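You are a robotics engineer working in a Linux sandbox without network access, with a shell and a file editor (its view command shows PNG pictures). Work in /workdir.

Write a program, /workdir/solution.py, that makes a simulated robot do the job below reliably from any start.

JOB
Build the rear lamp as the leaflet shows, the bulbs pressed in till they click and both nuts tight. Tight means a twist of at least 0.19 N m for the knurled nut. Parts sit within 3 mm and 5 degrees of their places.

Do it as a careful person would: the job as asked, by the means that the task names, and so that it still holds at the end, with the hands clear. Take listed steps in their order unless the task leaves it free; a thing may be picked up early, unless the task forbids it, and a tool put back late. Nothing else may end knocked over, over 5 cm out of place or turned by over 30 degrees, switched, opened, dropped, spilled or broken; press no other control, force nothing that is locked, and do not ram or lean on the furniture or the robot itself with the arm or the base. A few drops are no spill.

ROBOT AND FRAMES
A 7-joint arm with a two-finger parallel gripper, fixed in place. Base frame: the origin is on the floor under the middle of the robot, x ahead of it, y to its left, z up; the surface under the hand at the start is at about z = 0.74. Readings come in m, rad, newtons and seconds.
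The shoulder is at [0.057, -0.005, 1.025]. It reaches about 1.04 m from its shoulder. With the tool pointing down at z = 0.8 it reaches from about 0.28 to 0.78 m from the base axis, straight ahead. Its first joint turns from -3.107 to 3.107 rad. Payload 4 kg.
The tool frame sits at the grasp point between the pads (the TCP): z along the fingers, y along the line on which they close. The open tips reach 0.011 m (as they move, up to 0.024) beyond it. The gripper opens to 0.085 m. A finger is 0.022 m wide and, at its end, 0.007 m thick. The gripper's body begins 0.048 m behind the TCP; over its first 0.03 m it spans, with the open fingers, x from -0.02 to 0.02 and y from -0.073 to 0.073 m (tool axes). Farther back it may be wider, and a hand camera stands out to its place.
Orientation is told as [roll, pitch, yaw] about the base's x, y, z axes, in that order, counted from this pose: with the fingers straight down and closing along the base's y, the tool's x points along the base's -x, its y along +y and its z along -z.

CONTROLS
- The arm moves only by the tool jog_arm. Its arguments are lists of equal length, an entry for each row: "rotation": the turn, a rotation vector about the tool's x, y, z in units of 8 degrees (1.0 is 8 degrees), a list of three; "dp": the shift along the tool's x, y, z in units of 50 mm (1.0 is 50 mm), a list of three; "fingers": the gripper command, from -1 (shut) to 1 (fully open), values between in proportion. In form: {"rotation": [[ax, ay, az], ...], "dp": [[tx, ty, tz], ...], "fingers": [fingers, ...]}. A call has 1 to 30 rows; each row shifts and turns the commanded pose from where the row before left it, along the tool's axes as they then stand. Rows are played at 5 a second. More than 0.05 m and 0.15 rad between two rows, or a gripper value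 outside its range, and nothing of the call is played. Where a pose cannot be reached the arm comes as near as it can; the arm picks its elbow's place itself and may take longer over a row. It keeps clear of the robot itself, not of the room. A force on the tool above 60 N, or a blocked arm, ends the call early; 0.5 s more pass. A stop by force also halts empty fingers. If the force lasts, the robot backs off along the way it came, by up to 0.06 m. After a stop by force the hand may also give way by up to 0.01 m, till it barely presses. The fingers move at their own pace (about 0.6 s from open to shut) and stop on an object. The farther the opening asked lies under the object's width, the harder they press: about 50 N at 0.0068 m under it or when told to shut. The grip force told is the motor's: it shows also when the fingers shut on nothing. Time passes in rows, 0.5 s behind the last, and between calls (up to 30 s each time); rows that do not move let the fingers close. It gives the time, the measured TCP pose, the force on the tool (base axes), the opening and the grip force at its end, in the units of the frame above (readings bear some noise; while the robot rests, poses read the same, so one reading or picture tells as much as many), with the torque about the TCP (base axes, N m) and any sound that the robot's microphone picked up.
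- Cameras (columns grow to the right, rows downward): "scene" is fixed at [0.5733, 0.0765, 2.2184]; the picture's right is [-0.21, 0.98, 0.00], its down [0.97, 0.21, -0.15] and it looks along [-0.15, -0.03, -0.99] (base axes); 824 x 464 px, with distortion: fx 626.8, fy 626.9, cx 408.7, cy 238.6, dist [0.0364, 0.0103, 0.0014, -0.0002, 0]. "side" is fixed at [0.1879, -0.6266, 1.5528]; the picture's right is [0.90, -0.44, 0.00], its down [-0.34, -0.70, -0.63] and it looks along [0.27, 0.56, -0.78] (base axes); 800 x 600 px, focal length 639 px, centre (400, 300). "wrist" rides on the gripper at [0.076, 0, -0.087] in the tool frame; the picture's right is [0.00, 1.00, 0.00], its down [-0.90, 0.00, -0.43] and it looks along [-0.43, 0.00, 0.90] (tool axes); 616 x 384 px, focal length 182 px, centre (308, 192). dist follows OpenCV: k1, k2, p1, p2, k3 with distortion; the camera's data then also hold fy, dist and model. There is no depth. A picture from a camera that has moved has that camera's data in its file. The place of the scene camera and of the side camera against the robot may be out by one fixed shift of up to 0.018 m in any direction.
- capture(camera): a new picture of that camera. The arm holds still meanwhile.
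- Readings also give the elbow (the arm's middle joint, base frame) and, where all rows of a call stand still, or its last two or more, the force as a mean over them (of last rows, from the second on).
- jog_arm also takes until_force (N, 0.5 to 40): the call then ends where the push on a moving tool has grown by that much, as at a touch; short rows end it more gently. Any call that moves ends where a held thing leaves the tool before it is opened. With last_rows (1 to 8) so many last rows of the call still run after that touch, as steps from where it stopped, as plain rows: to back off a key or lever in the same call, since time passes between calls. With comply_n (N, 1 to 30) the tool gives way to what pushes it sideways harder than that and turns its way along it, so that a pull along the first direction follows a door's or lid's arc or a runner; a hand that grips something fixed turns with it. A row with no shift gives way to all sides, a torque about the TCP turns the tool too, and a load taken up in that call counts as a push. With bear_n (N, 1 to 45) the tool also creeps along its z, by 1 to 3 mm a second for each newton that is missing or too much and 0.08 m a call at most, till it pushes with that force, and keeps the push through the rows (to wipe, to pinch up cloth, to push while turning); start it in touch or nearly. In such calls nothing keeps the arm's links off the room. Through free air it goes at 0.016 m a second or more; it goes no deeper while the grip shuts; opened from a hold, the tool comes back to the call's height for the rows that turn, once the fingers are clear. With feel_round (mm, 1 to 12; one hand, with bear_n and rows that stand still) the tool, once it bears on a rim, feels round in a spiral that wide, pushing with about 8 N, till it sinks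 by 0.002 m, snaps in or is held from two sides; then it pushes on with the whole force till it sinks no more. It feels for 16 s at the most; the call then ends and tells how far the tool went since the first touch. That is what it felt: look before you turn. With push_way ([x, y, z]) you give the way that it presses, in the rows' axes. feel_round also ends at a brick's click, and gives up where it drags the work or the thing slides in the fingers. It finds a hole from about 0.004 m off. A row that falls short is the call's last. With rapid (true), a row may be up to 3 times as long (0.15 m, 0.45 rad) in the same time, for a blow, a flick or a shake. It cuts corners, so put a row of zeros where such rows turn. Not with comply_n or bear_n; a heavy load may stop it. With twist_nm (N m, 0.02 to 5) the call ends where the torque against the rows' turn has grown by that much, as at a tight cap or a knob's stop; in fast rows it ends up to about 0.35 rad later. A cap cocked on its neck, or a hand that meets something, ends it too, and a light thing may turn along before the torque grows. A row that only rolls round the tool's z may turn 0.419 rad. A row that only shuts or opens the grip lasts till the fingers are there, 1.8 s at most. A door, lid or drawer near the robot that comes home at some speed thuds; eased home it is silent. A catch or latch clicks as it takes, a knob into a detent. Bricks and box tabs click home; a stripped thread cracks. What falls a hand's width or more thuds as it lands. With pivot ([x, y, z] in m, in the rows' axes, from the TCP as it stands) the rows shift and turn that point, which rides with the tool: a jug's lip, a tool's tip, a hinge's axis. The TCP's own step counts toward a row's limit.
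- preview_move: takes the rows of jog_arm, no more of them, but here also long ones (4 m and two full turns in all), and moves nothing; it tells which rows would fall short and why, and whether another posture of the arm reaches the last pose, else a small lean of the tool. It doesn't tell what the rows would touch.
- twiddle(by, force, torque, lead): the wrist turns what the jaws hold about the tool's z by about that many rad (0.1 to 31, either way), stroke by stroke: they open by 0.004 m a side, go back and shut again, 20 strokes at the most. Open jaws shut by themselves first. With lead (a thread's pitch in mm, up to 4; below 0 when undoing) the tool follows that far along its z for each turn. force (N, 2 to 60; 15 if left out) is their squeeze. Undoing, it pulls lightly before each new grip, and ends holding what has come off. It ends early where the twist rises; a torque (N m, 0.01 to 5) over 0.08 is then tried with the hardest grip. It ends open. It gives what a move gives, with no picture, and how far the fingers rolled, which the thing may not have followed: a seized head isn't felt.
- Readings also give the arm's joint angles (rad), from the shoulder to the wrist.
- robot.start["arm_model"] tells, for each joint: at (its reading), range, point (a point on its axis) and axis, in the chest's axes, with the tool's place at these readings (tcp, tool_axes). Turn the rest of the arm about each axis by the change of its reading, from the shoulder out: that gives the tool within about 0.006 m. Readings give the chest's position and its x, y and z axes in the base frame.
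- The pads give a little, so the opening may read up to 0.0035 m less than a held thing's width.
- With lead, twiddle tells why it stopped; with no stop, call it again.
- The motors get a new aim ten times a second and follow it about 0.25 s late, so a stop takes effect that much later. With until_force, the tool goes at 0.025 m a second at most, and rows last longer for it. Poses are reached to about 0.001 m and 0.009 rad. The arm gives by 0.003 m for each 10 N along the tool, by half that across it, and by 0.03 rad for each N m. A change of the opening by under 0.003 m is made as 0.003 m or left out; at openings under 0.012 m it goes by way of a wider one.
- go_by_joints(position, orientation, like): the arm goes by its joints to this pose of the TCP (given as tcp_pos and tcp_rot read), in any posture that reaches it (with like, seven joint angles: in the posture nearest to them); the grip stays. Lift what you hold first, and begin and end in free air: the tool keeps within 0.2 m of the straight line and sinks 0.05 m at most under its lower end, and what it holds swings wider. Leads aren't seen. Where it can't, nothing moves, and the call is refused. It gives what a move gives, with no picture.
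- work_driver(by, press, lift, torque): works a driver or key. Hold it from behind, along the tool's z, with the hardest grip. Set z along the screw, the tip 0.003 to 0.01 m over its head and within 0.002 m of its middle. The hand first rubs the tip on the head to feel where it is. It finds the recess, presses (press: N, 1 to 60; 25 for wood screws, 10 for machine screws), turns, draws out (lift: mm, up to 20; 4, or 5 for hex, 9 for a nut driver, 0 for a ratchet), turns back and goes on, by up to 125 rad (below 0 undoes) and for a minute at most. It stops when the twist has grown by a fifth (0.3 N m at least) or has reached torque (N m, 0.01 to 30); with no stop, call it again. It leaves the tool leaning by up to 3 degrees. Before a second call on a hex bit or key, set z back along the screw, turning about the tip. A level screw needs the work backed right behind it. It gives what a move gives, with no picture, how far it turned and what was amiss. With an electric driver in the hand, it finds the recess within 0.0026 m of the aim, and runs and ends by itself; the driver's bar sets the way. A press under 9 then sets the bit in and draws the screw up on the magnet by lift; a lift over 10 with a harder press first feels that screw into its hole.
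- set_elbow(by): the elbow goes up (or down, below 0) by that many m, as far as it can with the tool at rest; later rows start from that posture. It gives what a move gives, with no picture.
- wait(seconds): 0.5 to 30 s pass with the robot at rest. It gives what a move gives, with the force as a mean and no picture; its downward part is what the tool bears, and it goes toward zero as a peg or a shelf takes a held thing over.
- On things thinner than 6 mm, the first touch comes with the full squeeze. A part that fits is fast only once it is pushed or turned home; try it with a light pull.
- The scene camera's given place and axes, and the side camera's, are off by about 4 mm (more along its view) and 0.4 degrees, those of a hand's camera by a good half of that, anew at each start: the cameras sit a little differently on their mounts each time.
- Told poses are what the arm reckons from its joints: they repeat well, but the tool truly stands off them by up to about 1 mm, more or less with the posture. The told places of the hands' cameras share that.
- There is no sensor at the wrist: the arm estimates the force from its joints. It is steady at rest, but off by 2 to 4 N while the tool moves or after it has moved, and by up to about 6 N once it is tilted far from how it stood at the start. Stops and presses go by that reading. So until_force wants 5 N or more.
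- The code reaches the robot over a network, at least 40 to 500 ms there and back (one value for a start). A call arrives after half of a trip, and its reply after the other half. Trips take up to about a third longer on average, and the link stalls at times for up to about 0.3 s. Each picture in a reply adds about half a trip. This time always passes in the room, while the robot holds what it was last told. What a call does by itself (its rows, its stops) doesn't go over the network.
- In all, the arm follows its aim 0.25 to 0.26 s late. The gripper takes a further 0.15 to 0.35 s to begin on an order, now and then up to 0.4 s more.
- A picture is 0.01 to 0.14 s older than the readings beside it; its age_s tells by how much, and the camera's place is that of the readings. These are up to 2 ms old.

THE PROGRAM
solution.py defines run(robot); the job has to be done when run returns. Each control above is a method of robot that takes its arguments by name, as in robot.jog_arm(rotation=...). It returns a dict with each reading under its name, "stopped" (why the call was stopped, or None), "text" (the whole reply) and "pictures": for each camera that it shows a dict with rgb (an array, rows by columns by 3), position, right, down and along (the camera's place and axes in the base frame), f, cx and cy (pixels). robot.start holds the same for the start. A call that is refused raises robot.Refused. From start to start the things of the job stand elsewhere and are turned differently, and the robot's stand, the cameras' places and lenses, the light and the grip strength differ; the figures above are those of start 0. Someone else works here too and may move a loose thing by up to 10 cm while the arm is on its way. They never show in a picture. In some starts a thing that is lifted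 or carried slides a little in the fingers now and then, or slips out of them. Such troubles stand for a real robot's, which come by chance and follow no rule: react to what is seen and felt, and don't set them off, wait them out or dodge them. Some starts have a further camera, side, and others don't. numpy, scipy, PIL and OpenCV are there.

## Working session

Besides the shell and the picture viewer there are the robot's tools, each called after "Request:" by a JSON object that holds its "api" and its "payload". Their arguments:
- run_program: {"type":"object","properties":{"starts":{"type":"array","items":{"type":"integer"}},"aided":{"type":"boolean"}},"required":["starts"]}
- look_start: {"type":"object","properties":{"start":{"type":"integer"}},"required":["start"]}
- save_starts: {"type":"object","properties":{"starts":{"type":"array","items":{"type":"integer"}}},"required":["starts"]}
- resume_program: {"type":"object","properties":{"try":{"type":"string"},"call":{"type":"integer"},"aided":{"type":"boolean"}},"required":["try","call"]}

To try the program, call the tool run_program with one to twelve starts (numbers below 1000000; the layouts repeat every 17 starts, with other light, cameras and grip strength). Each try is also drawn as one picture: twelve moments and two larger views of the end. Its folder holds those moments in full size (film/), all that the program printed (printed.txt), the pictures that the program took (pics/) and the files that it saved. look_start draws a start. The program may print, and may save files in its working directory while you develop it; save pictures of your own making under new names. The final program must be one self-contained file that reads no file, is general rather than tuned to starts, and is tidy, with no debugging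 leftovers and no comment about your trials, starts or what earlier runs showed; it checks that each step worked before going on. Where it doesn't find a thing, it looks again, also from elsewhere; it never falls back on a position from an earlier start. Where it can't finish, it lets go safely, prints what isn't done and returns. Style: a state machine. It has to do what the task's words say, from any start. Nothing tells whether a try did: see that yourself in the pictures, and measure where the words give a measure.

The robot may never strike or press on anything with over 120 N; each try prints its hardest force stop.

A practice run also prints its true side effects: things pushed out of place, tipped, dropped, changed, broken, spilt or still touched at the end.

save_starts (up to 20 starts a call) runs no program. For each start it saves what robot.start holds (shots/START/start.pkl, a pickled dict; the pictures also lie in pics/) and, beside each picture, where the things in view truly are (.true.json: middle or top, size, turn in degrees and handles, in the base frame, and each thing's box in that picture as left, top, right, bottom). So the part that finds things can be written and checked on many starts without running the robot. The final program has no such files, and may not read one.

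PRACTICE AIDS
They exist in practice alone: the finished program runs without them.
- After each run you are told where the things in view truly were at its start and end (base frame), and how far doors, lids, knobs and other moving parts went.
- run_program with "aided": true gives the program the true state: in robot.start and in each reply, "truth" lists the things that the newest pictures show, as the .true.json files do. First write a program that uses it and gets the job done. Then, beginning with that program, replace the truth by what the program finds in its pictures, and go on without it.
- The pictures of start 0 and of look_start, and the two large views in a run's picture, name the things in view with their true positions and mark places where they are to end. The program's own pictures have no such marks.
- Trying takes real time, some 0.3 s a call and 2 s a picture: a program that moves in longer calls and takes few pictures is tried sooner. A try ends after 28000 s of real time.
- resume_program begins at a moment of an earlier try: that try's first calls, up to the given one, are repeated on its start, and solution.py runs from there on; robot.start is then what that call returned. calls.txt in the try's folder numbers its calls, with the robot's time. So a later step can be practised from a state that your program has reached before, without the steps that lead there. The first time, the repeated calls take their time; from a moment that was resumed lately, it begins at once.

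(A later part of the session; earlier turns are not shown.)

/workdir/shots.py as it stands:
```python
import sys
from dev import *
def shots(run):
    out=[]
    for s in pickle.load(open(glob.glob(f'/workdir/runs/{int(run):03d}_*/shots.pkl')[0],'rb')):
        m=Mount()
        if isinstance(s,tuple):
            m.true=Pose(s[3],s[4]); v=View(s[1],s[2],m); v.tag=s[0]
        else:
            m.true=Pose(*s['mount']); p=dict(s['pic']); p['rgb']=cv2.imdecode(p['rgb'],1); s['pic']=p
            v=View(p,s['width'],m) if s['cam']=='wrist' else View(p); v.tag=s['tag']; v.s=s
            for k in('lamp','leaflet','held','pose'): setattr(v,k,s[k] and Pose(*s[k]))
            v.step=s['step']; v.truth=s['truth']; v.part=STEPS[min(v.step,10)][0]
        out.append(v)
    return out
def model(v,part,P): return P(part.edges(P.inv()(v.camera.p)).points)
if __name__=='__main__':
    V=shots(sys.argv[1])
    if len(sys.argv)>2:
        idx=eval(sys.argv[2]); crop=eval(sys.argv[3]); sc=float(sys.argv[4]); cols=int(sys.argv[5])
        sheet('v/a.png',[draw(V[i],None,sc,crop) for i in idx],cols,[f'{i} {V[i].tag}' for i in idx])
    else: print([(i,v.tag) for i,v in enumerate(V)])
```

View /workdir/v/a.png

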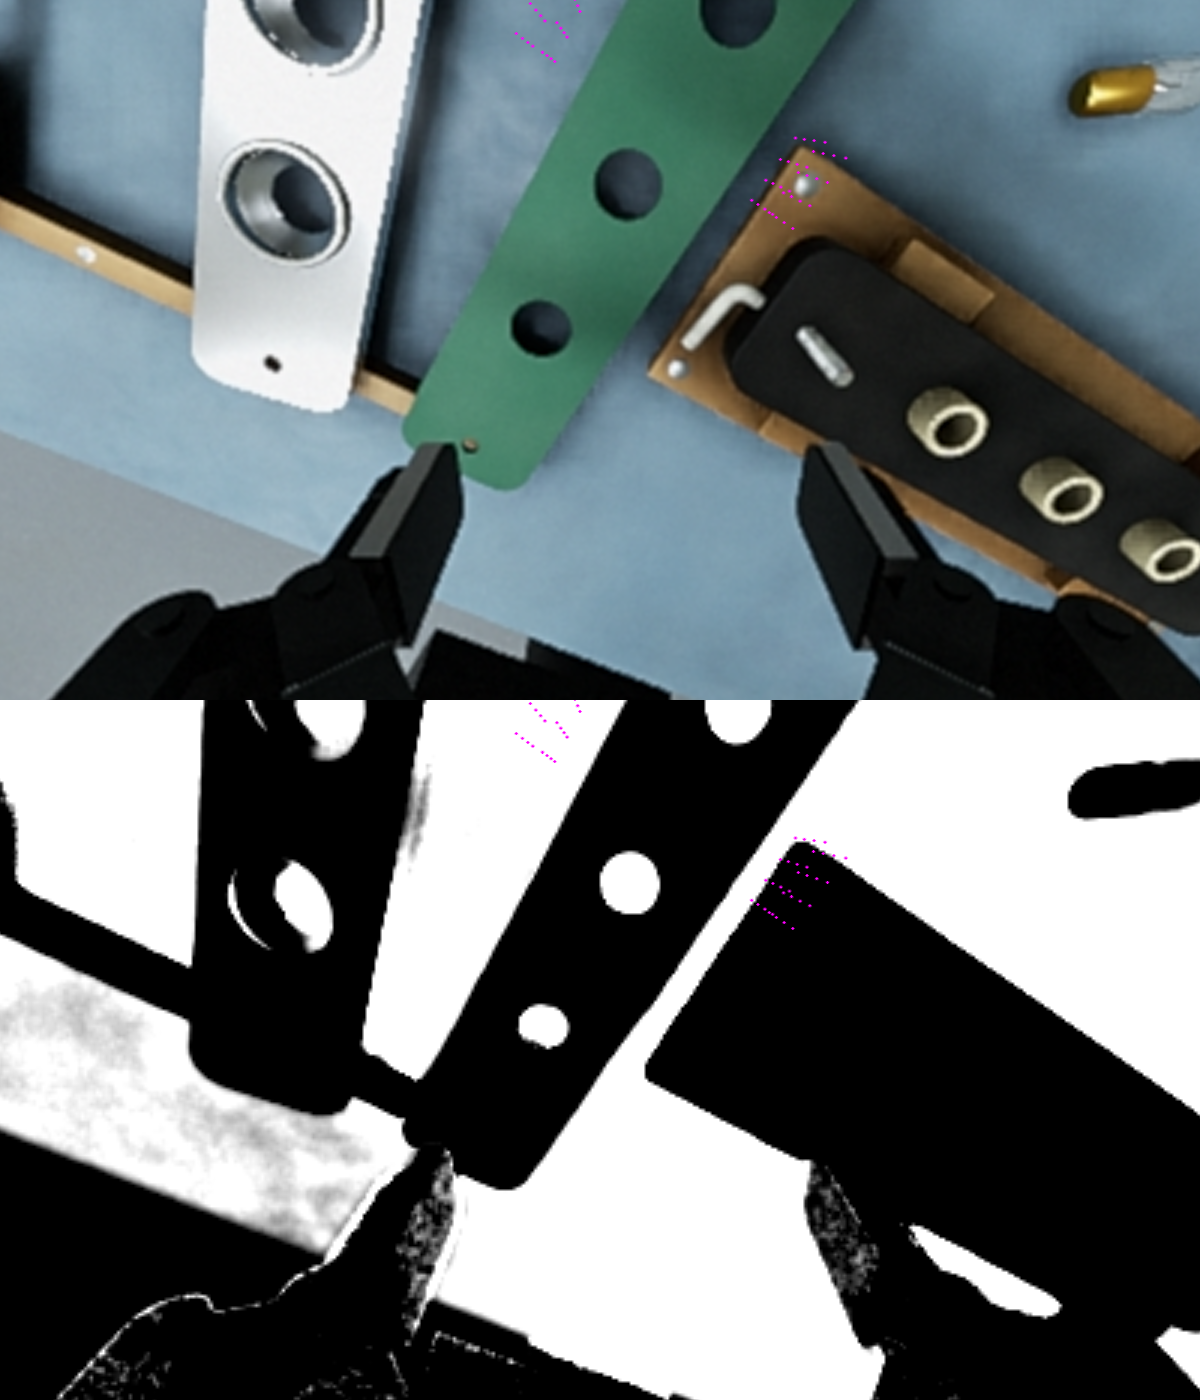

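Request:
{"api": "run_program", "payload": {"starts": [5,8,4,6], "aided": true}}

```text
start 5: the program ran to its end; ended at 853 s after 508 calls; force stops 0; side effects: ws globe2 is still touched; picture: runs/016_start5/film.png
truly, at the start (base frame, m): lamp gasket middle [0.234, 0.634, 0.756], turned 42.0 degrees; lamp reflector middle [0.184, 0.707, 0.762], turned 45.0 degrees; amber lens middle [0.435, 0.261, 0.756], turned -30.0 degrees; red lens middle [0.823, 0.328, 0.756], turned -78.0 degrees; white lens middle [0.441, 0.604, 0.756], turned -10.0 degrees; lamp bezel middle [0.105, 0.808, 0.756], turned 50.0 degrees; lamp bulb middle [0.496, 0.293, 0.749], turned 8.0 degrees; lamp bulb middle [0.631, 0.449, 0.749], turned -133.0 degrees; lamp bulb middle [0.581, 0.188, 0.749], turned -15.0 degrees; knurled nut middle [0.535, 0.525, 0.748], turned -27.0 degrees; knurled nut middle [0.685, 0.284, 0.748], turned -33.0 degrees
truly, at the end (base frame, m): lamp gasket middle [0.416, 0.489, 0.774], turned 135.0 degrees; lamp reflector middle [0.417, 0.489, 0.784], turned 135.0 degrees; amber lens middle [0.463, 0.188, 0.756], turned -31.0 degrees; red lens middle [0.823, 0.328, 0.756], turned -78.0 degrees; white lens middle [0.441, 0.604, 0.756], turned -10.0 degrees; lamp bezel middle [0.105, 0.808, 0.756], turned 50.0 degrees; lamp bulb middle [0.417, 0.488, 0.791], turned -176.0 degrees; lamp bulb middle [0.481, 0.266, 1.102], turned 39.0 degrees; lamp bulb middle [0.373, 0.532, 0.791], turned -176.0 degrees; knurled nut middle [0.544, 0.538, 0.748], turned -40.0 degrees; knurled nut middle [0.685, 0.284, 0.748], turned -33.0 degrees
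arm t=778 z=0.7681 F=[2.7, 1.3, -1.0] w=0.0181/19 stop='stopped in row 10: tou' heard=None 
[find] step 3 call 467 shot 100 t=781 p=[0.523 0.253 0.828] q=[ 0.4  0.8  0.1  1.4 -0.5  1.1 -0.9]
    found bulb [0.5228 0.2537 0.7485] tilt 1.49 [([0.417, 0.488, 0.791], 0), ([0.523, 0.254, 0.749], 85), ([0.373, 0.532, 0.791], 0)]
[plan] step 3 call 471 shot 101 t=788 p=[0.483 0.215 0.863] q=[ 0.4  0.6 -0.1  1.7  0.   0.9 -0. ]
    grasp 0 cost 0.00 risk 0.00 ease 1.00 pitch 0.79 w 0.018 rest None cpu 0.2
[take] step 3 call 471 shot 101 t=788 p=[0.483 0.215 0.863] q=[ 0.4  0.6 -0.1  1.7  0.   0.9 -0. ]
      fit [-0.  -0.   1.4 -1.5 -0.3 -0. ] share 0.90 n 63
      fit [-0.   0.1 -0.1  4.   0.  -0. ] share 0.90 n 62
[bring] step 3 call 484 shot 103 t=808 p=[0.51  0.271 0.798] q=[ 1.3  1.1  0.7  1.5  0.1  1.  -1.9]
      held was [ 0.9 -0.  28.2] [1.3 0.2 1.6] 42 t1 | [ 2.5  0.3 -0.7] 44 t1 | [-2.5 -0.1  0.6] 22 t0 | [1.2 0.1 2. ] 44 t0 pick 0 share 0.95 TRUE [-0.3 -0.4  3.4] 1
      fit [ 0.8  0.1 -0.1 -0.  -0.  -1.9] share 0.74 n 177
      #490 jog_arm t=822 z=0.8543 F=[1.2, 0.9, 1.0] w=0.0181/18 stop='stopped in row 7: touc' heard=None 
      held was [ 2.2  0.2 29.8] [ 0.  -0.2  0.1] 44 t1 | [ 1.1 -0.2 -2. ] 41 t1 | [-1.9 -0.5  1.2] 24 t1 | [ 0.  -0.3  0.1] 43 t2 pick 0 share 0.94 TRUE [-1.5 -0.2  1.2] 1
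    lined up [  1.5186   2.997    8.6048 -21.5781 -16.146    8.3127]
[insert] step 3 call 496 shot 105 t=828 p=[0.396 0.489 0.824] q=[ 1.2  0.9 -0.1  1.6  1.1  0.9  1. ]
[bring] step 3 call 499 shot 105 t=831 p=[0.396 0.489 0.823] q=[ 1.2  0.9 -0.1  1.6  1.1  0.9  1. ]
      held was [ 2.3  0.  29.9] [0.  0.9 0. ] 1 t1 | [ 2.4  0.2 -0.7] 1 t0 | [-3.  1.  0.] 2 t1 | [-0.8  0.  -0.7] 1 t0 pick 0 share 0.03 TRUE [-23.2   0.4 -21. ] 1
trouble: the bulb sits askew in the hand
[recover] step 3 call 503 shot 106 t=835 p=[0.398 0.49  0.875] q=[ 1.2  0.8 -0.1  1.6  1.   1.   1.1]
[lay_down] step 3 call 503 shot 106 t=835 p=[0.398 0.49  0.875] q=[ 1.2  0.8 -0.1  1.6  1.   1.   1.1]
      #506 jog_arm t=848 z=0.7676 F=[0.0, 1.1, -1.6] w=0.0149/3 stop='stopped in row 10: tou' heard=None 
trouble: the part left the fingers
[give_up] step 3 call 506 shot 106 t=848 p=[0.508 0.273 0.768] q=[ 1.3  1.2  0.7  1.4  0.1  1.  -2. ]
[finish] step 3 call 506 shot 106 t=848 p=[0.508 0.273 0.768] q=[ 1.3  1.2  0.7  1.4  0.1  1.  -2. ]
not done: fit the bulb, fit the bulb, fit the amber lens, fit the red lens, fit the white lens, fit the bezel, fit the nut, fit the nut, tighten the nuts

start 8: the program ran to its end; ended at 285 s after 139 calls; force stops 0; side effects: none; picture: runs/016_start8/film.png
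truly, at the start (base frame, m): lamp gasket middle [0.512, 0.571, 0.756], turned 2.0 degrees; lamp reflector middle [0.53, 0.67, 0.762], turned 0.0 degrees; amber lens middle [0.602, 0.016, 0.756], turned -5.0 degrees; red lens middle [0.672, 0.299, 0.756], turned -134.0 degrees; white lens middle [0.446, 0.157, 0.756], turned 82.0 degrees; lamp bezel middle [0.52, 0.801, 0.755], turned 1.0 degrees; lamp bulb middle [0.762, -0.073, 0.749], turned 29.0 degrees; lamp bulb middle [0.617, -0.167, 0.749], turned 94.0 degrees; lamp bulb middle [0.446, 0.325, 0.749], turned -15.0 degrees; knurled nut middle [0.399, 0.424, 0.748], turned 30.0 degrees; knurled nut middle [0.66, 0.069, 0.748], turned -87.0 degrees
truly, at the end (base frame, m): lamp gasket middle [0.541, 0.35, 0.774], turned 90.0 degrees; lamp reflector middle [0.476, -0.029, 0.756], turned 124.0 degrees; amber lens middle [0.602, 0.016, 0.756], turned -5.0 degrees; red lens middle [0.672, 0.299, 0.756], turned -134.0 degrees; white lens middle [0.446, 0.157, 0.756], turned 82.0 degrees; lamp bezel middle [0.52, 0.801, 0.755], turned 1.0 degrees; lamp bulb middle [0.762, -0.073, 0.749], turned 29.0 degrees; lamp bulb middle [0.617, -0.167, 0.749], turned 94.0 degrees; lamp bulb middle [0.446, 0.325, 0.749], turned -15.0 degrees; knurled nut middle [0.399, 0.424, 0.748], turned 30.0 degrees; knurled nut middle [0.66, 0.069, 0.748], turned -87.0 degrees
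 -0.024  0.863] q=[-0.3  0.4 -0.3  2.   0.2  0.7 -0.2]
[find] step 1 call 108 shot 37 t=220 p=[ 0.423 -0.024  0.914] q=[-0.3  0.3 -0.3  2.   0.1  0.9 -0.1]
    found reflector [ 0.4774 -0.0299  0.7571] tilt 0.28 [([0.476, -0.029, 0.756], 17)]
[plan] step 1 call 111 shot 38 t=222 p=[ 0.423 -0.024  0.864] q=[-0.3  0.4 -0.3  2.   0.2  0.7 -0.2]
trouble: no way to take the reflector
[recover] step 1 call 113 shot 40 t=222 p=[ 0.423 -0.024  0.864] q=[-0.3  0.4 -0.3  2.   0.2  0.7 -0.2]
[find] step 1 call 114 shot 40 t=233 p=[ 0.422 -0.024  0.913] q=[-0.3  0.3 -0.3  2.   0.1  0.9 -0.1]
    found reflector [ 0.4774 -0.0298  0.7569] tilt 0.28 [([0.476, -0.029, 0.756], 17)]
[plan] step 1 call 117 shot 41 t=235 p=[ 0.423 -0.024  0.864] q=[-0.3  0.4 -0.3  2.   0.2  0.7 -0.2]
trouble: no way to take the reflector
[recover] step 1 call 119 shot 43 t=235 p=[ 0.423 -0.024  0.864] q=[-0.3  0.4 -0.3  2.   0.2  0.7 -0.2]
[find] step 1 call 120 shot 43 t=245 p=[ 0.423 -0.024  0.914] q=[-0.3  0.3 -0.3  2.   0.1  0.9 -0.1]
    found reflector [ 0.4775 -0.0301  0.7572] tilt 0.28 [([0.476, -0.029, 0.756], 17)]
[plan] step 1 call 123 shot 44 t=248 p=[ 0.423 -0.024  0.863] q=[-0.3  0.4 -0.3  2.   0.2  0.7 -0.2]
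trouble: no way to take the reflector
[recover] step 1 call 125 shot 46 t=248 p=[ 0.423 -0.024  0.863] q=[-0.3  0.4 -0.3  2.   0.2  0.7 -0.2]
[find] step 1 call 126 shot 46 t=258 p=[ 0.423 -0.024  0.914] q=[-0.3  0.3 -0.3  2.   0.1  0.9 -0.1]
    found reflector [ 0.4777 -0.03    0.757 ] tilt 0.28 [([0.476, -0.029, 0.756], 17)]
[plan] step 1 call 129 shot 47 t=260 p=[ 0.423 -0.024  0.864] q=[-0.3  0.4 -0.3  2.   0.2  0.7 -0.2]
trouble: no way to take the reflector
[recover] step 1 call 131 shot 49 t=260 p=[ 0.423 -0.024  0.864] q=[-0.3  0.4 -0.3  2.   0.2  0.7 -0.2]
[find] step 1 call 132 shot 49 t=271 p=[ 0.423 -0.024  0.914] q=[-0.3  0.3 -0.3  2.   0.1  0.9 -0.1]
    found reflector [ 0.4776 -0.0299  0.7569] tilt 0.28 [([0.476, -0.029, 0.756], 17)]
[plan] step 1 call 135 shot 50 t=273 p=[ 0.423 -0.024  0.864] q=[-0.3  0.4 -0.3  2.   0.2  0.7 -0.2]
trouble: no way to take the reflector
[give_up] step 1 call 137 shot 52 t=273 p=[ 0.423 -0.024  0.864] q=[-0.3  0.4 -0.3  2.   0.2  0.7 -0.2]
[finish] step 1 call 137 shot 52 t=273 p=[ 0.423 -0.024  0.864] q=[-0.3  0.4 -0.3  2.   0.2  0.7 -0.2]
not done: fit the reflector, fit the bulb, fit the bulb, fit the bulb, fit the amber lens, fit the red lens, fit the white lens, fit the bezel, fit the nut, fit the nut, tighten the nuts

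start 4: the program ran to its end; ended at 585 s after 365 calls; force stops 0; side effects: none; picture: runs/016_start4/film.png
truly, at the start (base frame, m): lamp gasket middle [0.243, 0.484, 0.756], turned 52.0 degrees; lamp reflector middle [0.035, 0.672, 0.748], turned 44.0 degrees; amber lens middle [0.621, -0.02, 0.756], turned -141.0 degrees; red lens middle [0.845, 0.223, 0.756], turned 174.0 degrees; white lens middle [0.384, 0.138, 0.756], turned -79.0 degrees; lamp bezel middle [0.164, 0.552, 0.757], turned 42.0 degrees; lamp bulb middle [0.733, 0.17, 0.749], turned 155.0 degrees; lamp bulb middle [0.605, 0.279, 0.749], turned 147.0 degrees; lamp bulb middle [0.579, 0.452, 0.749], turned 111.0 degrees; knurled nut middle [0.291, 0.326, 0.748], turned 143.0 degrees; knurled nut middle [0.494, -0.027, 0.748], turned -165.0 degrees
truly, at the end (base frame, m): lamp gasket middle [0.418, 0.347, 0.774], turned -45.0 degrees; lamp reflector middle [0.418, 0.347, 0.784], turned 135.0 degrees; amber lens middle [0.621, -0.02, 0.756], turned -141.0 degrees; red lens middle [0.845, 0.223, 0.756], turned 174.0 degrees; white lens middle [0.384, 0.138, 0.756], turned -79.0 degrees; lamp bezel middle [0.164, 0.552, 0.757], turned 42.0 degrees; lamp bulb middle [0.461, 0.303, 0.793], turned -80.0 degrees; lamp bulb middle [0.417, 0.347, 0.791], turned -73.0 degrees; lamp bulb middle [0.373, 0.39, 0.791], turned -175.0 degrees; knurled nut middle [0.291, 0.326, 0.748], turned 143.0 degrees; knurled nut middle [0.494, -0.027, 0.748], turned -165.0 degrees
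#250 jog_arm t=407 z=0.8344 F=[-5.0, -3.2, 29.9] w=0.0000/45 stop='' heard='snap' 
[check] step 3 call 252 shot 52 t=409 p=[0.417 0.348 0.873] q=[ 0.8  0.6  0.1  1.6 -0.   0.9  0. ]
      fit [-0.3 -0.1  0.  -0.   0.  -0.9] share 0.74 n 176
      fit [-0.1  0.1  1.2  1.9  2.5 -0. ] share 0.76 n 52
bulb: [-0.1  0.1  1.2]
    true [[-348.8, -96.5, -22.7, 85], [0.1, 0.7, 19.3, 0], [61.6, 1.2, 19.3, 0]]
[find] step 4 call 254 shot 53 t=410 p=[0.417 0.348 0.873] q=[ 0.8  0.6  0.1  1.6 -0.   0.9  0. ]
    found bulb [0.7331 0.1708 0.7485] tilt 1.48 [([0.733, 0.17, 0.749], 85), ([0.417, 0.347, 0.791], 0), ([0.373, 0.39, 0.791], 0)]
[plan] step 4 call 260 shot 56 t=418 p=[0.695 0.172 0.843] q=[ 0.3  0.8  0.1  1.4 -0.1  0.6  0.1]
    grasp 0 cost 0.00 risk 0.00 ease 1.00 pitch 0.79 w 0.018 rest None cpu 0.1
[take] step 4 call 260 shot 56 t=418 p=[0.695 0.172 0.843] q=[ 0.3  0.8  0.1  1.4 -0.1  0.6  0.1]
      fit [ 0.1  1.2  1.6  4.9  2.7 -0. ] share 0.80 n 56
      fit [-0.  -0.1  0.   3.1  1.   0. ] share 0.78 n 54
[bring] step 4 call 269 shot 58 t=433 p=[0.734 0.149 0.798] q=[-0.3  1.3 -0.7  0.8 -0.1  1.2  1.7]
      held was [ 0.5  0.  28.1] [ 1.5 -0.2  1.7] 44 t0 | [ 2.5 -0.3 -0.4] 37 t1 | [-2.  -0.4  1.1] 20 t0 | [ 1.3 -0.3  1.9] 44 t1 pick 0 share 0.96 TRUE [2.7 0.5 0.1] 2
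      fit [-0.5 -0.7  0.1 -0.  -0.  -0.4] share 0.70 n 118
      held was [ 2.  -0.2 29.8] [ 0.1  0.2 -0. ] 37 t1 | [3.3 0.3 0.3] 38 t2 | [-3.3  0.6 -0.4] 18 t1 | [ 1.3  0.1 -1.8] 38 t2 pick 0 share 0.82 TRUE [ 0.9  1.6 -1.2] 2
    lined up [-62.4857  -0.6161  17.4292 -39.5893 -20.0005  17.3859]
[insert] step 4 call 279 shot 60 t=449 p=[0.464 0.286 0.832] q=[ 0.1  0.7 -0.2  1.9 -1.   0.7 -0.9]
[press] step 4 call 283 shot 60 t=455 p=[0.464 0.286 0.88 ] q=[ 0.1  0.6 -0.1  1.9 -0.9  0.8 -1. ]
      #285 jog_arm t=465 z=0.8360 F=[-1.1, 1.5, -0.4] w=0.0000/40 stop='stopped in row 13: tou' heard=None 
trouble: the bulb did not click
[recover] step 4 call 302 shot 60 t=487 p=[0.46  0.302 0.845] q=[ 0.6  0.7 -0.1  1.6  0.1  0.9 -0.1]
[find] step 4 call 303 shot 60 t=488 p=[0.46  0.302 0.896] q=[ 0.5  0.6 -0.2  1.5  0.1  1.  -0.1]
stuck: the bulb cannot be found
[give_up] step 4 call 363 shot 83 t=582 p=[0.124 0.417 0.862] q=[ 1.2  0.5 -0.3  1.9  0.2  0.8 -0.2]
[finish] step 4 call 363 shot 83 t=582 p=[0.124 0.417 0.862] q=[ 1.2  0.5 -0.3  1.9  0.2  0.8 -0.2]
not done: fit the bulb, fit the amber lens, fit the red lens, fit the white lens, fit the bezel, fit the nut, fit the nut, tighten the nuts

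start 6: the program ran to its end; ended at 650 s after 412 calls; force stops 0; side effects: none; picture: runs/016_start6/film.png
truly, at the start (base frame, m): lamp gasket middle [0.294, 0.543, 0.756], turned 46.0 degrees; lamp reflector middle [0.219, 0.601, 0.762], turned 45.0 degrees; amber lens middle [0.622, 0.399, 0.756], turned 106.0 degrees; red lens middle [0.821, 0.365, 0.756], turned 4.0 degrees; white lens middle [0.52, 0.472, 0.756], turned 8.0 degrees; lamp bezel middle [0.178, 0.704, 0.755], turned 47.0 degrees; lamp bulb middle [0.67, 0.196, 0.749], turned -107.0 degrees; lamp bulb middle [0.617, 0.03, 0.749], turned -139.0 degrees; lamp bulb middle [0.327, 0.252, 0.749], turned 113.0 degrees; knurled nut middle [0.304, 0.348, 0.748], turned -96.0 degrees; knurled nut middle [0.579, 0.099, 0.748], turned 87.0 degrees
truly, at the end (base frame, m): lamp gasket middle [0.453, 0.383, 0.774], turned 135.0 degrees; lamp reflector middle [0.453, 0.383, 0.784], turned -45.0 degrees; amber lens middle [0.622, 0.399, 0.756], turned 106.0 degrees; red lens middle [0.821, 0.365, 0.756], turned 4.0 degrees; white lens middle [0.52, 0.472, 0.756], turned 8.0 degrees; lamp bezel middle [0.178, 0.704, 0.755], turned 47.0 degrees; lamp bulb middle [0.422, 0.392, 0.797], turned -85.0 degrees; lamp bulb middle [0.453, 0.382, 0.793], turned -107.0 degrees; lamp bulb middle [0.409, 0.426, 0.791], turned 179.0 degrees; knurled nut middle [0.304, 0.348, 0.748], turned -96.0 degrees; knurled nut middle [0.579, 0.099, 0.748], turned 87.0 degrees
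793], 0), ([0.409, 0.426, 0.791], 0)]
[plan] step 3 call 311 shot 73 t=495 p=[0.379 0.605 0.843] q=[ 1.   0.9 -0.2  1.3  0.2  0.7 -0.2]
    grasp 10 cost 0.40 risk 0.00 ease 1.00 pitch 0.40 w 0.018 rest [0.4679 0.5419 0.7471] cpu 0.4
[take] step 3 call 313 shot 75 t=495 p=[0.379 0.605 0.843] q=[ 1.   0.9 -0.2  1.3  0.2  0.7 -0.2]
      fit [-0.   0.2  0.6 -0.2  0.1  0. ] share 0.81 n 55
      fit [-0.1  0.2  0.2 34.8  1.7  0. ] share 0.80 n 53
[lay_down] step 3 call 324 shot 77 t=514 p=[0.393 0.65  0.799] q=[ 1.2  1.   0.3  1.1 -0.6  0.7 -2.3]
      #326 jog_arm t=520 z=0.7679 F=[0.9, 1.3, -0.6] w=0.0181/16 stop='stopped in row 11: tou' heard=None 
[find] step 3 call 328 shot 77 t=523 p=[0.453 0.551 0.828] q=[ 0.8  1.2  0.   0.7 -0.4  1.4 -1.3]
    found bulb [0.4531 0.5519 0.7486] tilt 1.48 [([0.453, 0.552, 0.749], 85), ([0.452, 0.382, 0.793], 0), ([0.409, 0.426, 0.791], 0)]
[plan] step 3 call 332 shot 78 t=530 p=[0.434 0.498 0.863] q=[ 0.9  0.9 -0.1  1.   0.1  1.2 -0. ]
    grasp 0 cost 0.00 risk 0.12 ease 0.48 pitch 0.79 w 0.018 rest None cpu 0.1
[take] step 3 call 332 shot 78 t=530 p=[0.434 0.498 0.863] q=[ 0.9  0.9 -0.1  1.   0.1  1.2 -0. ]
      fit [ 0.   0.   1.5 19.5  0.1  0. ] share 0.90 n 63
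      fit [ 0.   0.1 -0.1  6.7  1.  -0. ] share 0.91 n 63
[bring] step 3 call 344 shot 80 t=548 p=[0.435 0.564 0.799] q=[ 1.4  1.4  0.6  0.5  0.2  1.5 -1.9]
      held was [ 0.7 -0.2 27.7] [0.8 0.4 1. ] 42 t1 | [ 1.9  0.6 -1.2] 30 t1 | [-2.4  0.4  0.8] 18 t1 | [0.3 0.6 1.7] 44 t1 pick 0 share 0.98 TRUE [0.5 0.1 1.2] 1
      fit [-0.  -0.1  0.2 -0.  -0.   0.4] share 0.66 n 145
      #349 jog_arm t=557 z=0.8540 F=[1.4, -1.6, 0.9] w=0.0181/17 stop='stopped in row 7: touc' heard=None 
      held was [ 1.5  0.2 28.6] [0.1 0.1 0.1] 43 t1 | [ 1.2 -0.1 -1.9] 42 t2 | [-2.9  0.   0.1] 22 t1 | [-0.1  0.2  0.4] 43 t1 pick 0 share 0.98 TRUE [ 0.4 -0.3  0.6] 1
trouble: the part left the fingers
[recover] step 3 call 354 shot 82 t=562 p=[0.453 0.363 0.824] q=[ 0.1  0.8 -0.4  1.9 -1.   0.5 -1. ]
[find] step 3 call 355 shot 82 t=563 p=[0.453 0.364 0.874] q=[ 0.2  0.7 -0.3  1.9 -0.9  0.6 -1.1]
stuck: the bulb cannot be found
[give_up] step 3 call 410 shot 104 t=646 p=[0.076 0.518 0.863] q=[ 1.4  0.7 -0.3  1.5  0.2  1.  -0.2]
[finish] step 3 call 410 shot 104 t=646 p=[0.076 0.518 0.863] q=[ 1.4  0.7 -0.3  1.5  0.2  1.  -0.2]
not done: fit the bulb, fit the bulb, fit the amber lens, fit the red lens, fit the white lens, fit the bezel, fit the nut, fit the nut, tighten the nuts
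```

```bash
cd /workdir; for s in 5 4 6; do echo "=== $s"; grep -n -A4 '^\[press\]' runs/016_start$s/printed.txt | cut -c1-170; done; sed -n 280,305p runs/016_start4/calls.txt | cut -c1-400
```

```text
=== 5
57:[press] step 2 call 127 shot 33 t=245 p=[0.353 0.534 0.879] q=[ 1.1  0.9 -0.5  1.4  1.2  1.3  1. ]
58-      #129 jog_arm t=255 z=0.8361 F=[2.1, 0.5, 1.4] w=0.0000/40 stop='stopped in row 13: tou' heard=None 
59-      #139 jog_arm t=268 z=0.8343 F=[-2.6, -8.6, 27.8] w=0.0000/41 stop='' heard='snap' 
60-[check] step 2 call 141 shot 33 t=271 p=[0.373 0.532 0.873] q=[ 0.8  0.9 -0.5  1.   0.4  1.2 -0.2]
61-      fit [0.8 0.2 0.2 0.  0.  0.9] share 0.84 n 238
--
87:[press] step 3 call 202 shot 46 t=359 p=[0.398 0.49  0.88 ] q=[ 1.1  0.8 -0.3  1.5  1.1  1.1  1.1]
88-      #204 jog_arm t=369 z=0.8359 F=[0.2, -0.3, -0.1] w=0.0000/41 stop='stopped in row 13: tou' heard=None 
89-trouble: the bulb did not click
90-[recover] step 3 call 223 shot 46 t=394 p=[0.416 0.486 0.846] q=[ 0.8  0.9 -0.2  1.2  0.2  1.1 -0.1]
91-[find] step 3 call 224 shot 46 t=395 p=[0.416 0.486 0.898] q=[ 0.8  0.8 -0.2  1.1  0.2  1.2 -0.1]
=== 4
73:[press] step 2 call 164 shot 40 t=279 p=[0.357 0.393 0.879] q=[1.6 0.6 0.4 1.9 0.8 0.7 1.1]
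74-      #166 jog_arm t=288 z=0.8357 F=[-0.4, 1.6, -1.2] w=0.0000/40 stop='stopped in row 13: tou' heard=None 
75-      #183 jog_arm t=310 z=0.8462 F=[0.9, 1.0, -2.0] w=0.0000/40 stop='' heard='snap' 
76-[check] step 2 call 184 shot 40 t=312 p=[0.372 0.389 0.846] q=[ 1.1  0.7  0.4  1.6 -0.3  0.9  0.2]
77-      fit [-0.1 -0.1 -0.  -0.   0.  -0.9] share 0.68 n 185
--
108:[press] step 3 call 239 shot 52 t=385 p=[0.419 0.329 0.88 ] q=[ 0.4  0.6  0.1  2.  -1.1  0.8 -0.9]
109-      #241 jog_arm t=395 z=0.8360 F=[0.3, 1.3, 0.4] w=0.0000/41 stop='stopped in row 12: tou' heard=None 
110-      #250 jog_arm t=407 z=0.8344 F=[-5.0, -3.2, 29.9] w=0.0000/45 stop='' heard='snap' 
111-[check] step 3 call 252 shot 52 t=409 p=[0.417 0.348 0.873] q=[ 0.8  0.6  0.1  1.6 -0.   0.9  0. ]
112-      fit [-0.3 -0.1  0.  -0.   0.  -0.9] share 0.74 n 176
--
129:[press] step 4 call 283 shot 60 t=455 p=[0.464 0.286 0.88 ] q=[ 0.1  0.6 -0.1  1.9 -0.9  0.8 -1. ]
130-      #285 jog_arm t=465 z=0.8360 F=[-1.1, 1.5, -0.4] w=0.0000/40 stop='stopped in row 13: tou' heard=None 
131-trouble: the bulb did not click
132-[recover] step 4 call 302 shot 60 t=487 p=[0.46  0.302 0.845] q=[ 0.6  0.7 -0.1  1.6  0.1  0.9 -0.1]
133-[find] step 4 call 303 shot 60 t=488 p=[0.46  0.302 0.896] q=[ 0.5  0.6 -0.2  1.5  0.1  1.  -0.1]
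=== 6
65:[press] step 2 call 148 shot 38 t=243 p=[0.391 0.428 0.88 ] q=[1.6 0.7 0.4 1.8 0.7 0.6 1.2]
66-      #155 jog_arm t=259 z=0.8341 F=[-3.2, -2.7, 19.4] w=0.0000/49 stop='' heard='snap' 
67-[check] step 2 call 157 shot 38 t=262 p=[0.409 0.427 0.875] q=[ 1.1  0.7  0.4  1.4 -0.3  1.1  0.2]
68-      fit [ 0.4 -0.3  0.1 -0.   0.   1.1] share 0.76 n 216
69-      fit [-0.   0.5  0.9  4.3 -0.   0. ] share 0.58 n 38
--
94:[press] step 3 call 212 shot 51 t=343 p=[0.454 0.366 0.879] q=[ 0.4  0.6  0.   1.9 -1.1  0.8 -1. ]
95-      #214 jog_arm t=353 z=0.8356 F=[0.1, 0.6, 1.2] w=0.0000/43 stop='stopped in row 13: tou' heard=None 
96-trouble: the bulb did not click
97-[recover] step 3 call 232 shot 51 t=376 p=[0.452 0.381 0.846] q=[ 0.8  0.7  0.   1.4 -0.   1.   0. ]
98-[find] step 3 call 233 shot 51 t=377 p=[0.452 0.382 0.896] q=[ 0.8  0.7  0.   1.4 -0.   1.1  0. ]
280 451.6 s jog_arm
281 452.9 s jog_arm
282 454.1 s jog_arm
283 455.4 s jog_arm
284 461.8 s jog_arm
285 465.2 s jog_arm
286 466.5 s jog_arm
287 467.7 s jog_arm
288 469.0 s jog_arm
289 470.3 s jog_arm
290 471.6 s jog_arm
291 472.9 s jog_arm
292 474.1 s jog_arm
293 475.4 s jog_arm
294 476.7 s jog_arm
295 478.0 s jog_arm
296 479.3 s jog_arm
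297 480.6 s jog_arm
298 481.8 s jog_arm
299 483.1 s jog_arm
300 484.4 s jog_arm
301 485.7 s jog_arm
302 487.0 s jog_arm
303 488.3 s jog_arm
304 489.9 s jog_arm
305 493.1 s jog_arm
```

```bash
cd /workdir; cut -c1-200 runs/016_start8/printed.txt | head -75
```

```text
[survey] step 0 call 0 shot 0 t=0 p=[0.241 0.289 1.108] q=[ 1.   0.1 -0.   1.6  0.   1.5  2.1]
    lamp [0.5439 0.3481 0.772 ] 1.5708 leaflet [0.8039 0.4281 0.74  ] 0.14 mount [0. 0. 0.] [0. 0. 0.] {'scene': array([0., 0., 0.]), 'side': array([0., 0., 0.])}
[calibrate] step 0 call 13 shot 6 t=17 p=[ 0.435 -0.137  1.12 ] q=[-0.3 -0.1  0.   1.9  0.   0.9 -0. ]
      cal [-2.2  0.   3.7  0.3 -7.2 -1.5 -2.1  2.4 -0.   2.1] share 0.93 n 774
    lamp [0.5415 0.35   0.772 ] 1.5729 leaflet [0.8065 0.4205 0.74  ] 0.14 mount [-2.2443  0.0451  3.6656] [ 0.251  -7.1782 -1.4889] {'scene': array([0., 0., 0.]), 'side': array([-0.004,  0.004,  0.  
[find] step 0 call 25 shot 10 t=60 p=[0.545 0.294 0.855] q=[ 0.2  0.9 -0.6  1.3  0.5  1.1  0.7]
    found gasket [0.5136 0.5718 0.7567] tilt 0.00 [([0.512, 0.571, 0.756], 0)]
[plan] step 0 call 30 shot 13 t=73 p=[0.483 0.522 0.863] q=[ 0.8  1.1 -0.4  0.7  0.4  1.4 -0.2]
    grasp 76 cost 0.40 risk 0.00 ease 1.00 pitch 0.20 w 0.058 rest None cpu 0.4
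[take] step 0 call 30 shot 13 t=73 p=[0.483 0.522 0.863] q=[ 0.8  1.1 -0.4  0.7  0.4  1.4 -0.2]
      fit [-0.8 -0.4  0.4 -0.2 -2.   0.5] share 0.90 n 135
      fit [ 0.   0.1  0.1  0.8 -0.3  0.7] share 0.88 n 97
[bring] step 0 call 43 shot 15 t=91 p=[0.479 0.57  0.805] q=[ 0.8  1.2 -0.7  0.8  0.9  1.3  1.9]
      held was [-28.8  -0.1  24.4] [0.2 0.1 0.2] 90 t0 | [0.2 0.1 0.4] 91 t0 | [-0.6  0.1  0.1] 72 t0 | [0.2 0.1 0.4] 90 t0 pick 0 share 0.93 TRUE [0.2 1.8 1.4] 0
      fit [-0.4 -0.3  0.2 -0.  -0.  -1.1] share 0.93 n 126
      held was [-28.6   0.   24.7] [ 0.1  0.  -0. ] 91 t0 | [ 0.1 -0.   0.1] 91 t0 | [-1.9  0.   0.2] 62 t0 | [ 0.1  0.  -0. ] 91 t0 pick 0 share 0.93 TRUE [-0.7  1.5  1.3] 0
    lined up [ -0.3034  -0.3969  39.07   124.6949  -0.7008  38.4778]
[insert] step 0 call 55 shot 17 t=110 p=[0.542 0.317 0.832] q=[ 0.6  0.8  0.1  1.4 -0.3  0.9 -1.8]
      #57 jog_arm t=116 z=0.7940 F=[-0.2, 0.1, 2.1] w=0.0580/56 stop='stopped in row 11: tou' heard=None 
[check] step 0 call 59 shot 17 t=118 p=[0.542 0.317 0.854] q=[ 0.6  0.7  0.1  1.4 -0.3  0.9 -1.8]
      fit [-0.3 -0.2  0.3 -0.  -0.  -0.5] share 0.93 n 224
      fit [-0.4 -0.9  0.7  1.5 -1.6  0.8] share 0.93 n 180
gasket: [-0.4 -0.9  0.7]
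    true [[-0.0, 0.5, 2.0, 0]]
[find] step 1 call 61 shot 18 t=119 p=[0.542 0.317 0.854] q=[ 0.6  0.7  0.1  1.4 -0.3  0.9 -1.8]
    found reflector [0.5312 0.6699 0.7629] tilt 0.00 [([0.53, 0.67, 0.762], 0)]
[plan] step 1 call 67 shot 21 t=132 p=[0.51  0.632 0.844] q=[ 0.9  1.1 -0.3  0.8  0.3  0.9 -0.1]
    grasp 22 cost 1.60 risk 0.00 ease 0.18 pitch 0.70 w 0.058 rest [ 0.4523 -0.0702  0.7549] cpu 1.7
[take] step 1 call 69 shot 23 t=132 p=[0.51  0.632 0.844] q=[ 0.9  1.1 -0.3  0.8  0.3  0.9 -0.1]
      fit [-1.6  0.5  0.2 -0.6 -3.5  0.8] share 0.99 n 99
      fit [-0.3 -0.1  0.2 -1.5 -0.1  0.2] share 0.98 n 96
[lay_down] step 1 call 82 shot 25 t=150 p=[0.521 0.67  0.806] q=[ 1.2  1.4  0.3  0.4  0.4  1.1 -1.4]
      #83 jog_arm t=157 z=0.8261 F=[-0.1, -0.3, -0.1] w=0.0000/30 stop='stopped in row 29: the held thing left the tool; the commanded pose is now the measured one' heard=None 
trouble: the part left the fingers
[recover] step 1 call 83 shot 25 t=157 p=[ 0.488 -0.043  0.826] q=[-0.9  1.2 -1.1  1.5  0.4  1.3  1.8]
[find] step 1 call 84 shot 25 t=158 p=[ 0.487 -0.043  0.876] q=[-0.9  1.1 -1.1  1.4  0.4  1.4  1.8]
    found reflector [ 0.4778 -0.03    0.757 ] tilt 0.28 [([0.476, -0.029, 0.756], 17)]
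[plan] step 1 call 93 shot 29 t=180 p=[ 0.426 -0.025  0.862] q=[-0.3  0.4 -0.3  2.   0.2  0.7 -0.2]
trouble: no way to take the reflector
[recover] step 1 call 95 shot 31 t=180 p=[ 0.426 -0.025  0.862] q=[-0.3  0.4 -0.3  2.   0.2  0.7 -0.2]
[find] step 1 call 96 shot 31 t=192 p=[ 0.426 -0.025  0.913] q=[-0.3  0.3 -0.3  2.   0.1  0.9 -0.1]
    found reflector [ 0.4774 -0.03    0.7569] tilt 0.28 [([0.476, -0.029, 0.756], 17)]
[plan] step 1 call 99 shot 32 t=195 p=[ 0.424 -0.024  0.863] q=[-0.3  0.4 -0.3  2.   0.2  0.7 -0.2]
trouble: no way to take the reflector
[recover] step 1 call 101 shot 34 t=195 p=[ 0.424 -0.024  0.863] q=[-0.3  0.4 -0.3  2.   0.2  0.7 -0.2]
[find] step 1 call 102 shot 34 t=206 p=[ 0.423 -0.024  0.913] q=[-0.3  0.3 -0.3  2.   0.1  0.9 -0.1]
    found reflector [ 0.4776 -0.03    0.7571] tilt 0.28 [([0.476, -0.029, 0.756], 17)]
[plan] step 1 call 105 shot 35 t=209 p=[ 0.423 -0.024  0.863] q=[-0.3  0.4 -0.3  2.   0.2  0.7 -0.2]
trouble: no way to take the reflector
[recover] step 1 call 107 shot 37 t=209 p=[ 0.423 -0.024  0.863] q=[-0.3  0.4 -0.3  2.   0.2  0.7 -0.2]
[find] step 1 call 108 shot 37 t=220 p=[ 0.423 -0.024  0.914] q=[-0.3  0.3 -0.3  2.   0.1  0.9 -0.1]
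    found reflector [ 0.4774 -0.0299  0.7571] tilt 0.28 [([0.476, -0.029, 0.756], 17)]
[plan] step 1 call 111 shot 38 t=222 p=[ 0.423 -0.024  0.864] q=[-0.3  0.4 -0.3  2.   0.2  0.7 -0.2]
trouble: no way to take the reflector
[recover] step 1 call 113 shot 40 t=222 p=[ 0.423 -0.024  0.864] q=[-0.3  0.4 -0.3  2.   0.2  0.7 -0.2]
[find] step 1 call 114 shot 40 t=233 p=[ 0.422 -0.024  0.913] q=[-0.3  0.3 -0.3  2.   0.1  0.9 -0.1]
    found reflector [ 0.4774 -0.0298  0.7569] tilt 0.28 [([0.476, -0.029, 0.756], 17)]
[plan] step 1 call 117 shot 41 t=235 p=[ 0.423 -0.024  0.864] q=[-0.3  0.4 -0.3  2.   0.2  0.7 -0.2]
trouble: no way to take the reflector
[recover] step 1 call 119 shot 43 t=235 p=[ 0.423 -0.024  0.864] q=[-0.3  0.4 -0.3  2.   0.2  0.7 -0.2]
[find] step 1 call 120 shot 43 t=245 p=[ 0.423 -0.024  0.914] q=[-0.3  0.3 -0.3  2.   0.1  0.9 -0.1]
    found reflector [ 0.4775 -0.0301  0.7572] tilt 0.28 [([0.476, -0.029, 0.756], 17)]
[plan] step 1 call 123 shot 44 t=248 p=[ 0.423 -0.024  0.863] q=[-0.3  0.4 -0.3  2.   0.2  0.7 -0.2]
trouble: no way to take the reflector
[recover] step 1 call 125 shot 46 t=248 p=[ 0.423 -0.024  0.863] q=[-0.3  0.4 -0.3  2.   0.2  0.7 -0.2]
[find] step 1 call 126 shot 46 t=258 p=[ 0.423 -0.024  0.914] q=[-0.3  0.3 -0.3  2.   0.1  0.9 -0.1]
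    found reflector [ 0.4777 -0.03    0.757 ] tilt 0.28 [([0.476, -0.029, 0.756], 17)]
[plan] step 1 call 129 shot 47 t=260 p=[ 0.423 -0.024  0.864] q=[-0.3  0.4 -0.3  2.   0.2  0.7 -0.2]
trouble: no way to take the reflector
[recover] step 1 call 131 shot 49 t=260 p=[ 0.423 -0.024  0.864] q=[-0.3  0.4 -0.3  2.   0.2  0.7 -0.2]
[find] step 1 call 132 shot 49 t=271 p=[ 0.423 -0.024  0.914] q=[-0.3  0.3 -0.3  2.   0.1  0.9 -0.1]
    found reflector [ 0.4776 -0.0299  0.7569] tilt 0.28 [([0.476, -0.029, 0.756], 17)]
[plan] step 1 call 135 shot 50 t=273 p=[ 0.423 -0.024  0.864] q=[-0.3  0.4 -0.3  2.   0.2  0.7 -0.2]
trouble: no way to take the reflector
[give_up] step 1 call 137 shot 52 t=273 p=[ 0.423 -0.024  0.864] q=[-0.3  0.4 -0.3  2.   0.2  0.7 -0.2]
```

```bash
cd /workdir; sed -i 's/def shots(run):/def shots(run,start="*"):/; s/{int(run):03d}_\*/{int(run):03d}_start{start}/; s/V=shots(sys.argv\[1\])/V=shots(*sys.argv[1].split("."))/' shots.py; python3 shots.py 16.8 "[20,23,24,28]" "(0,0,616,384)" 1.3 2
```

```text
(no output)
```

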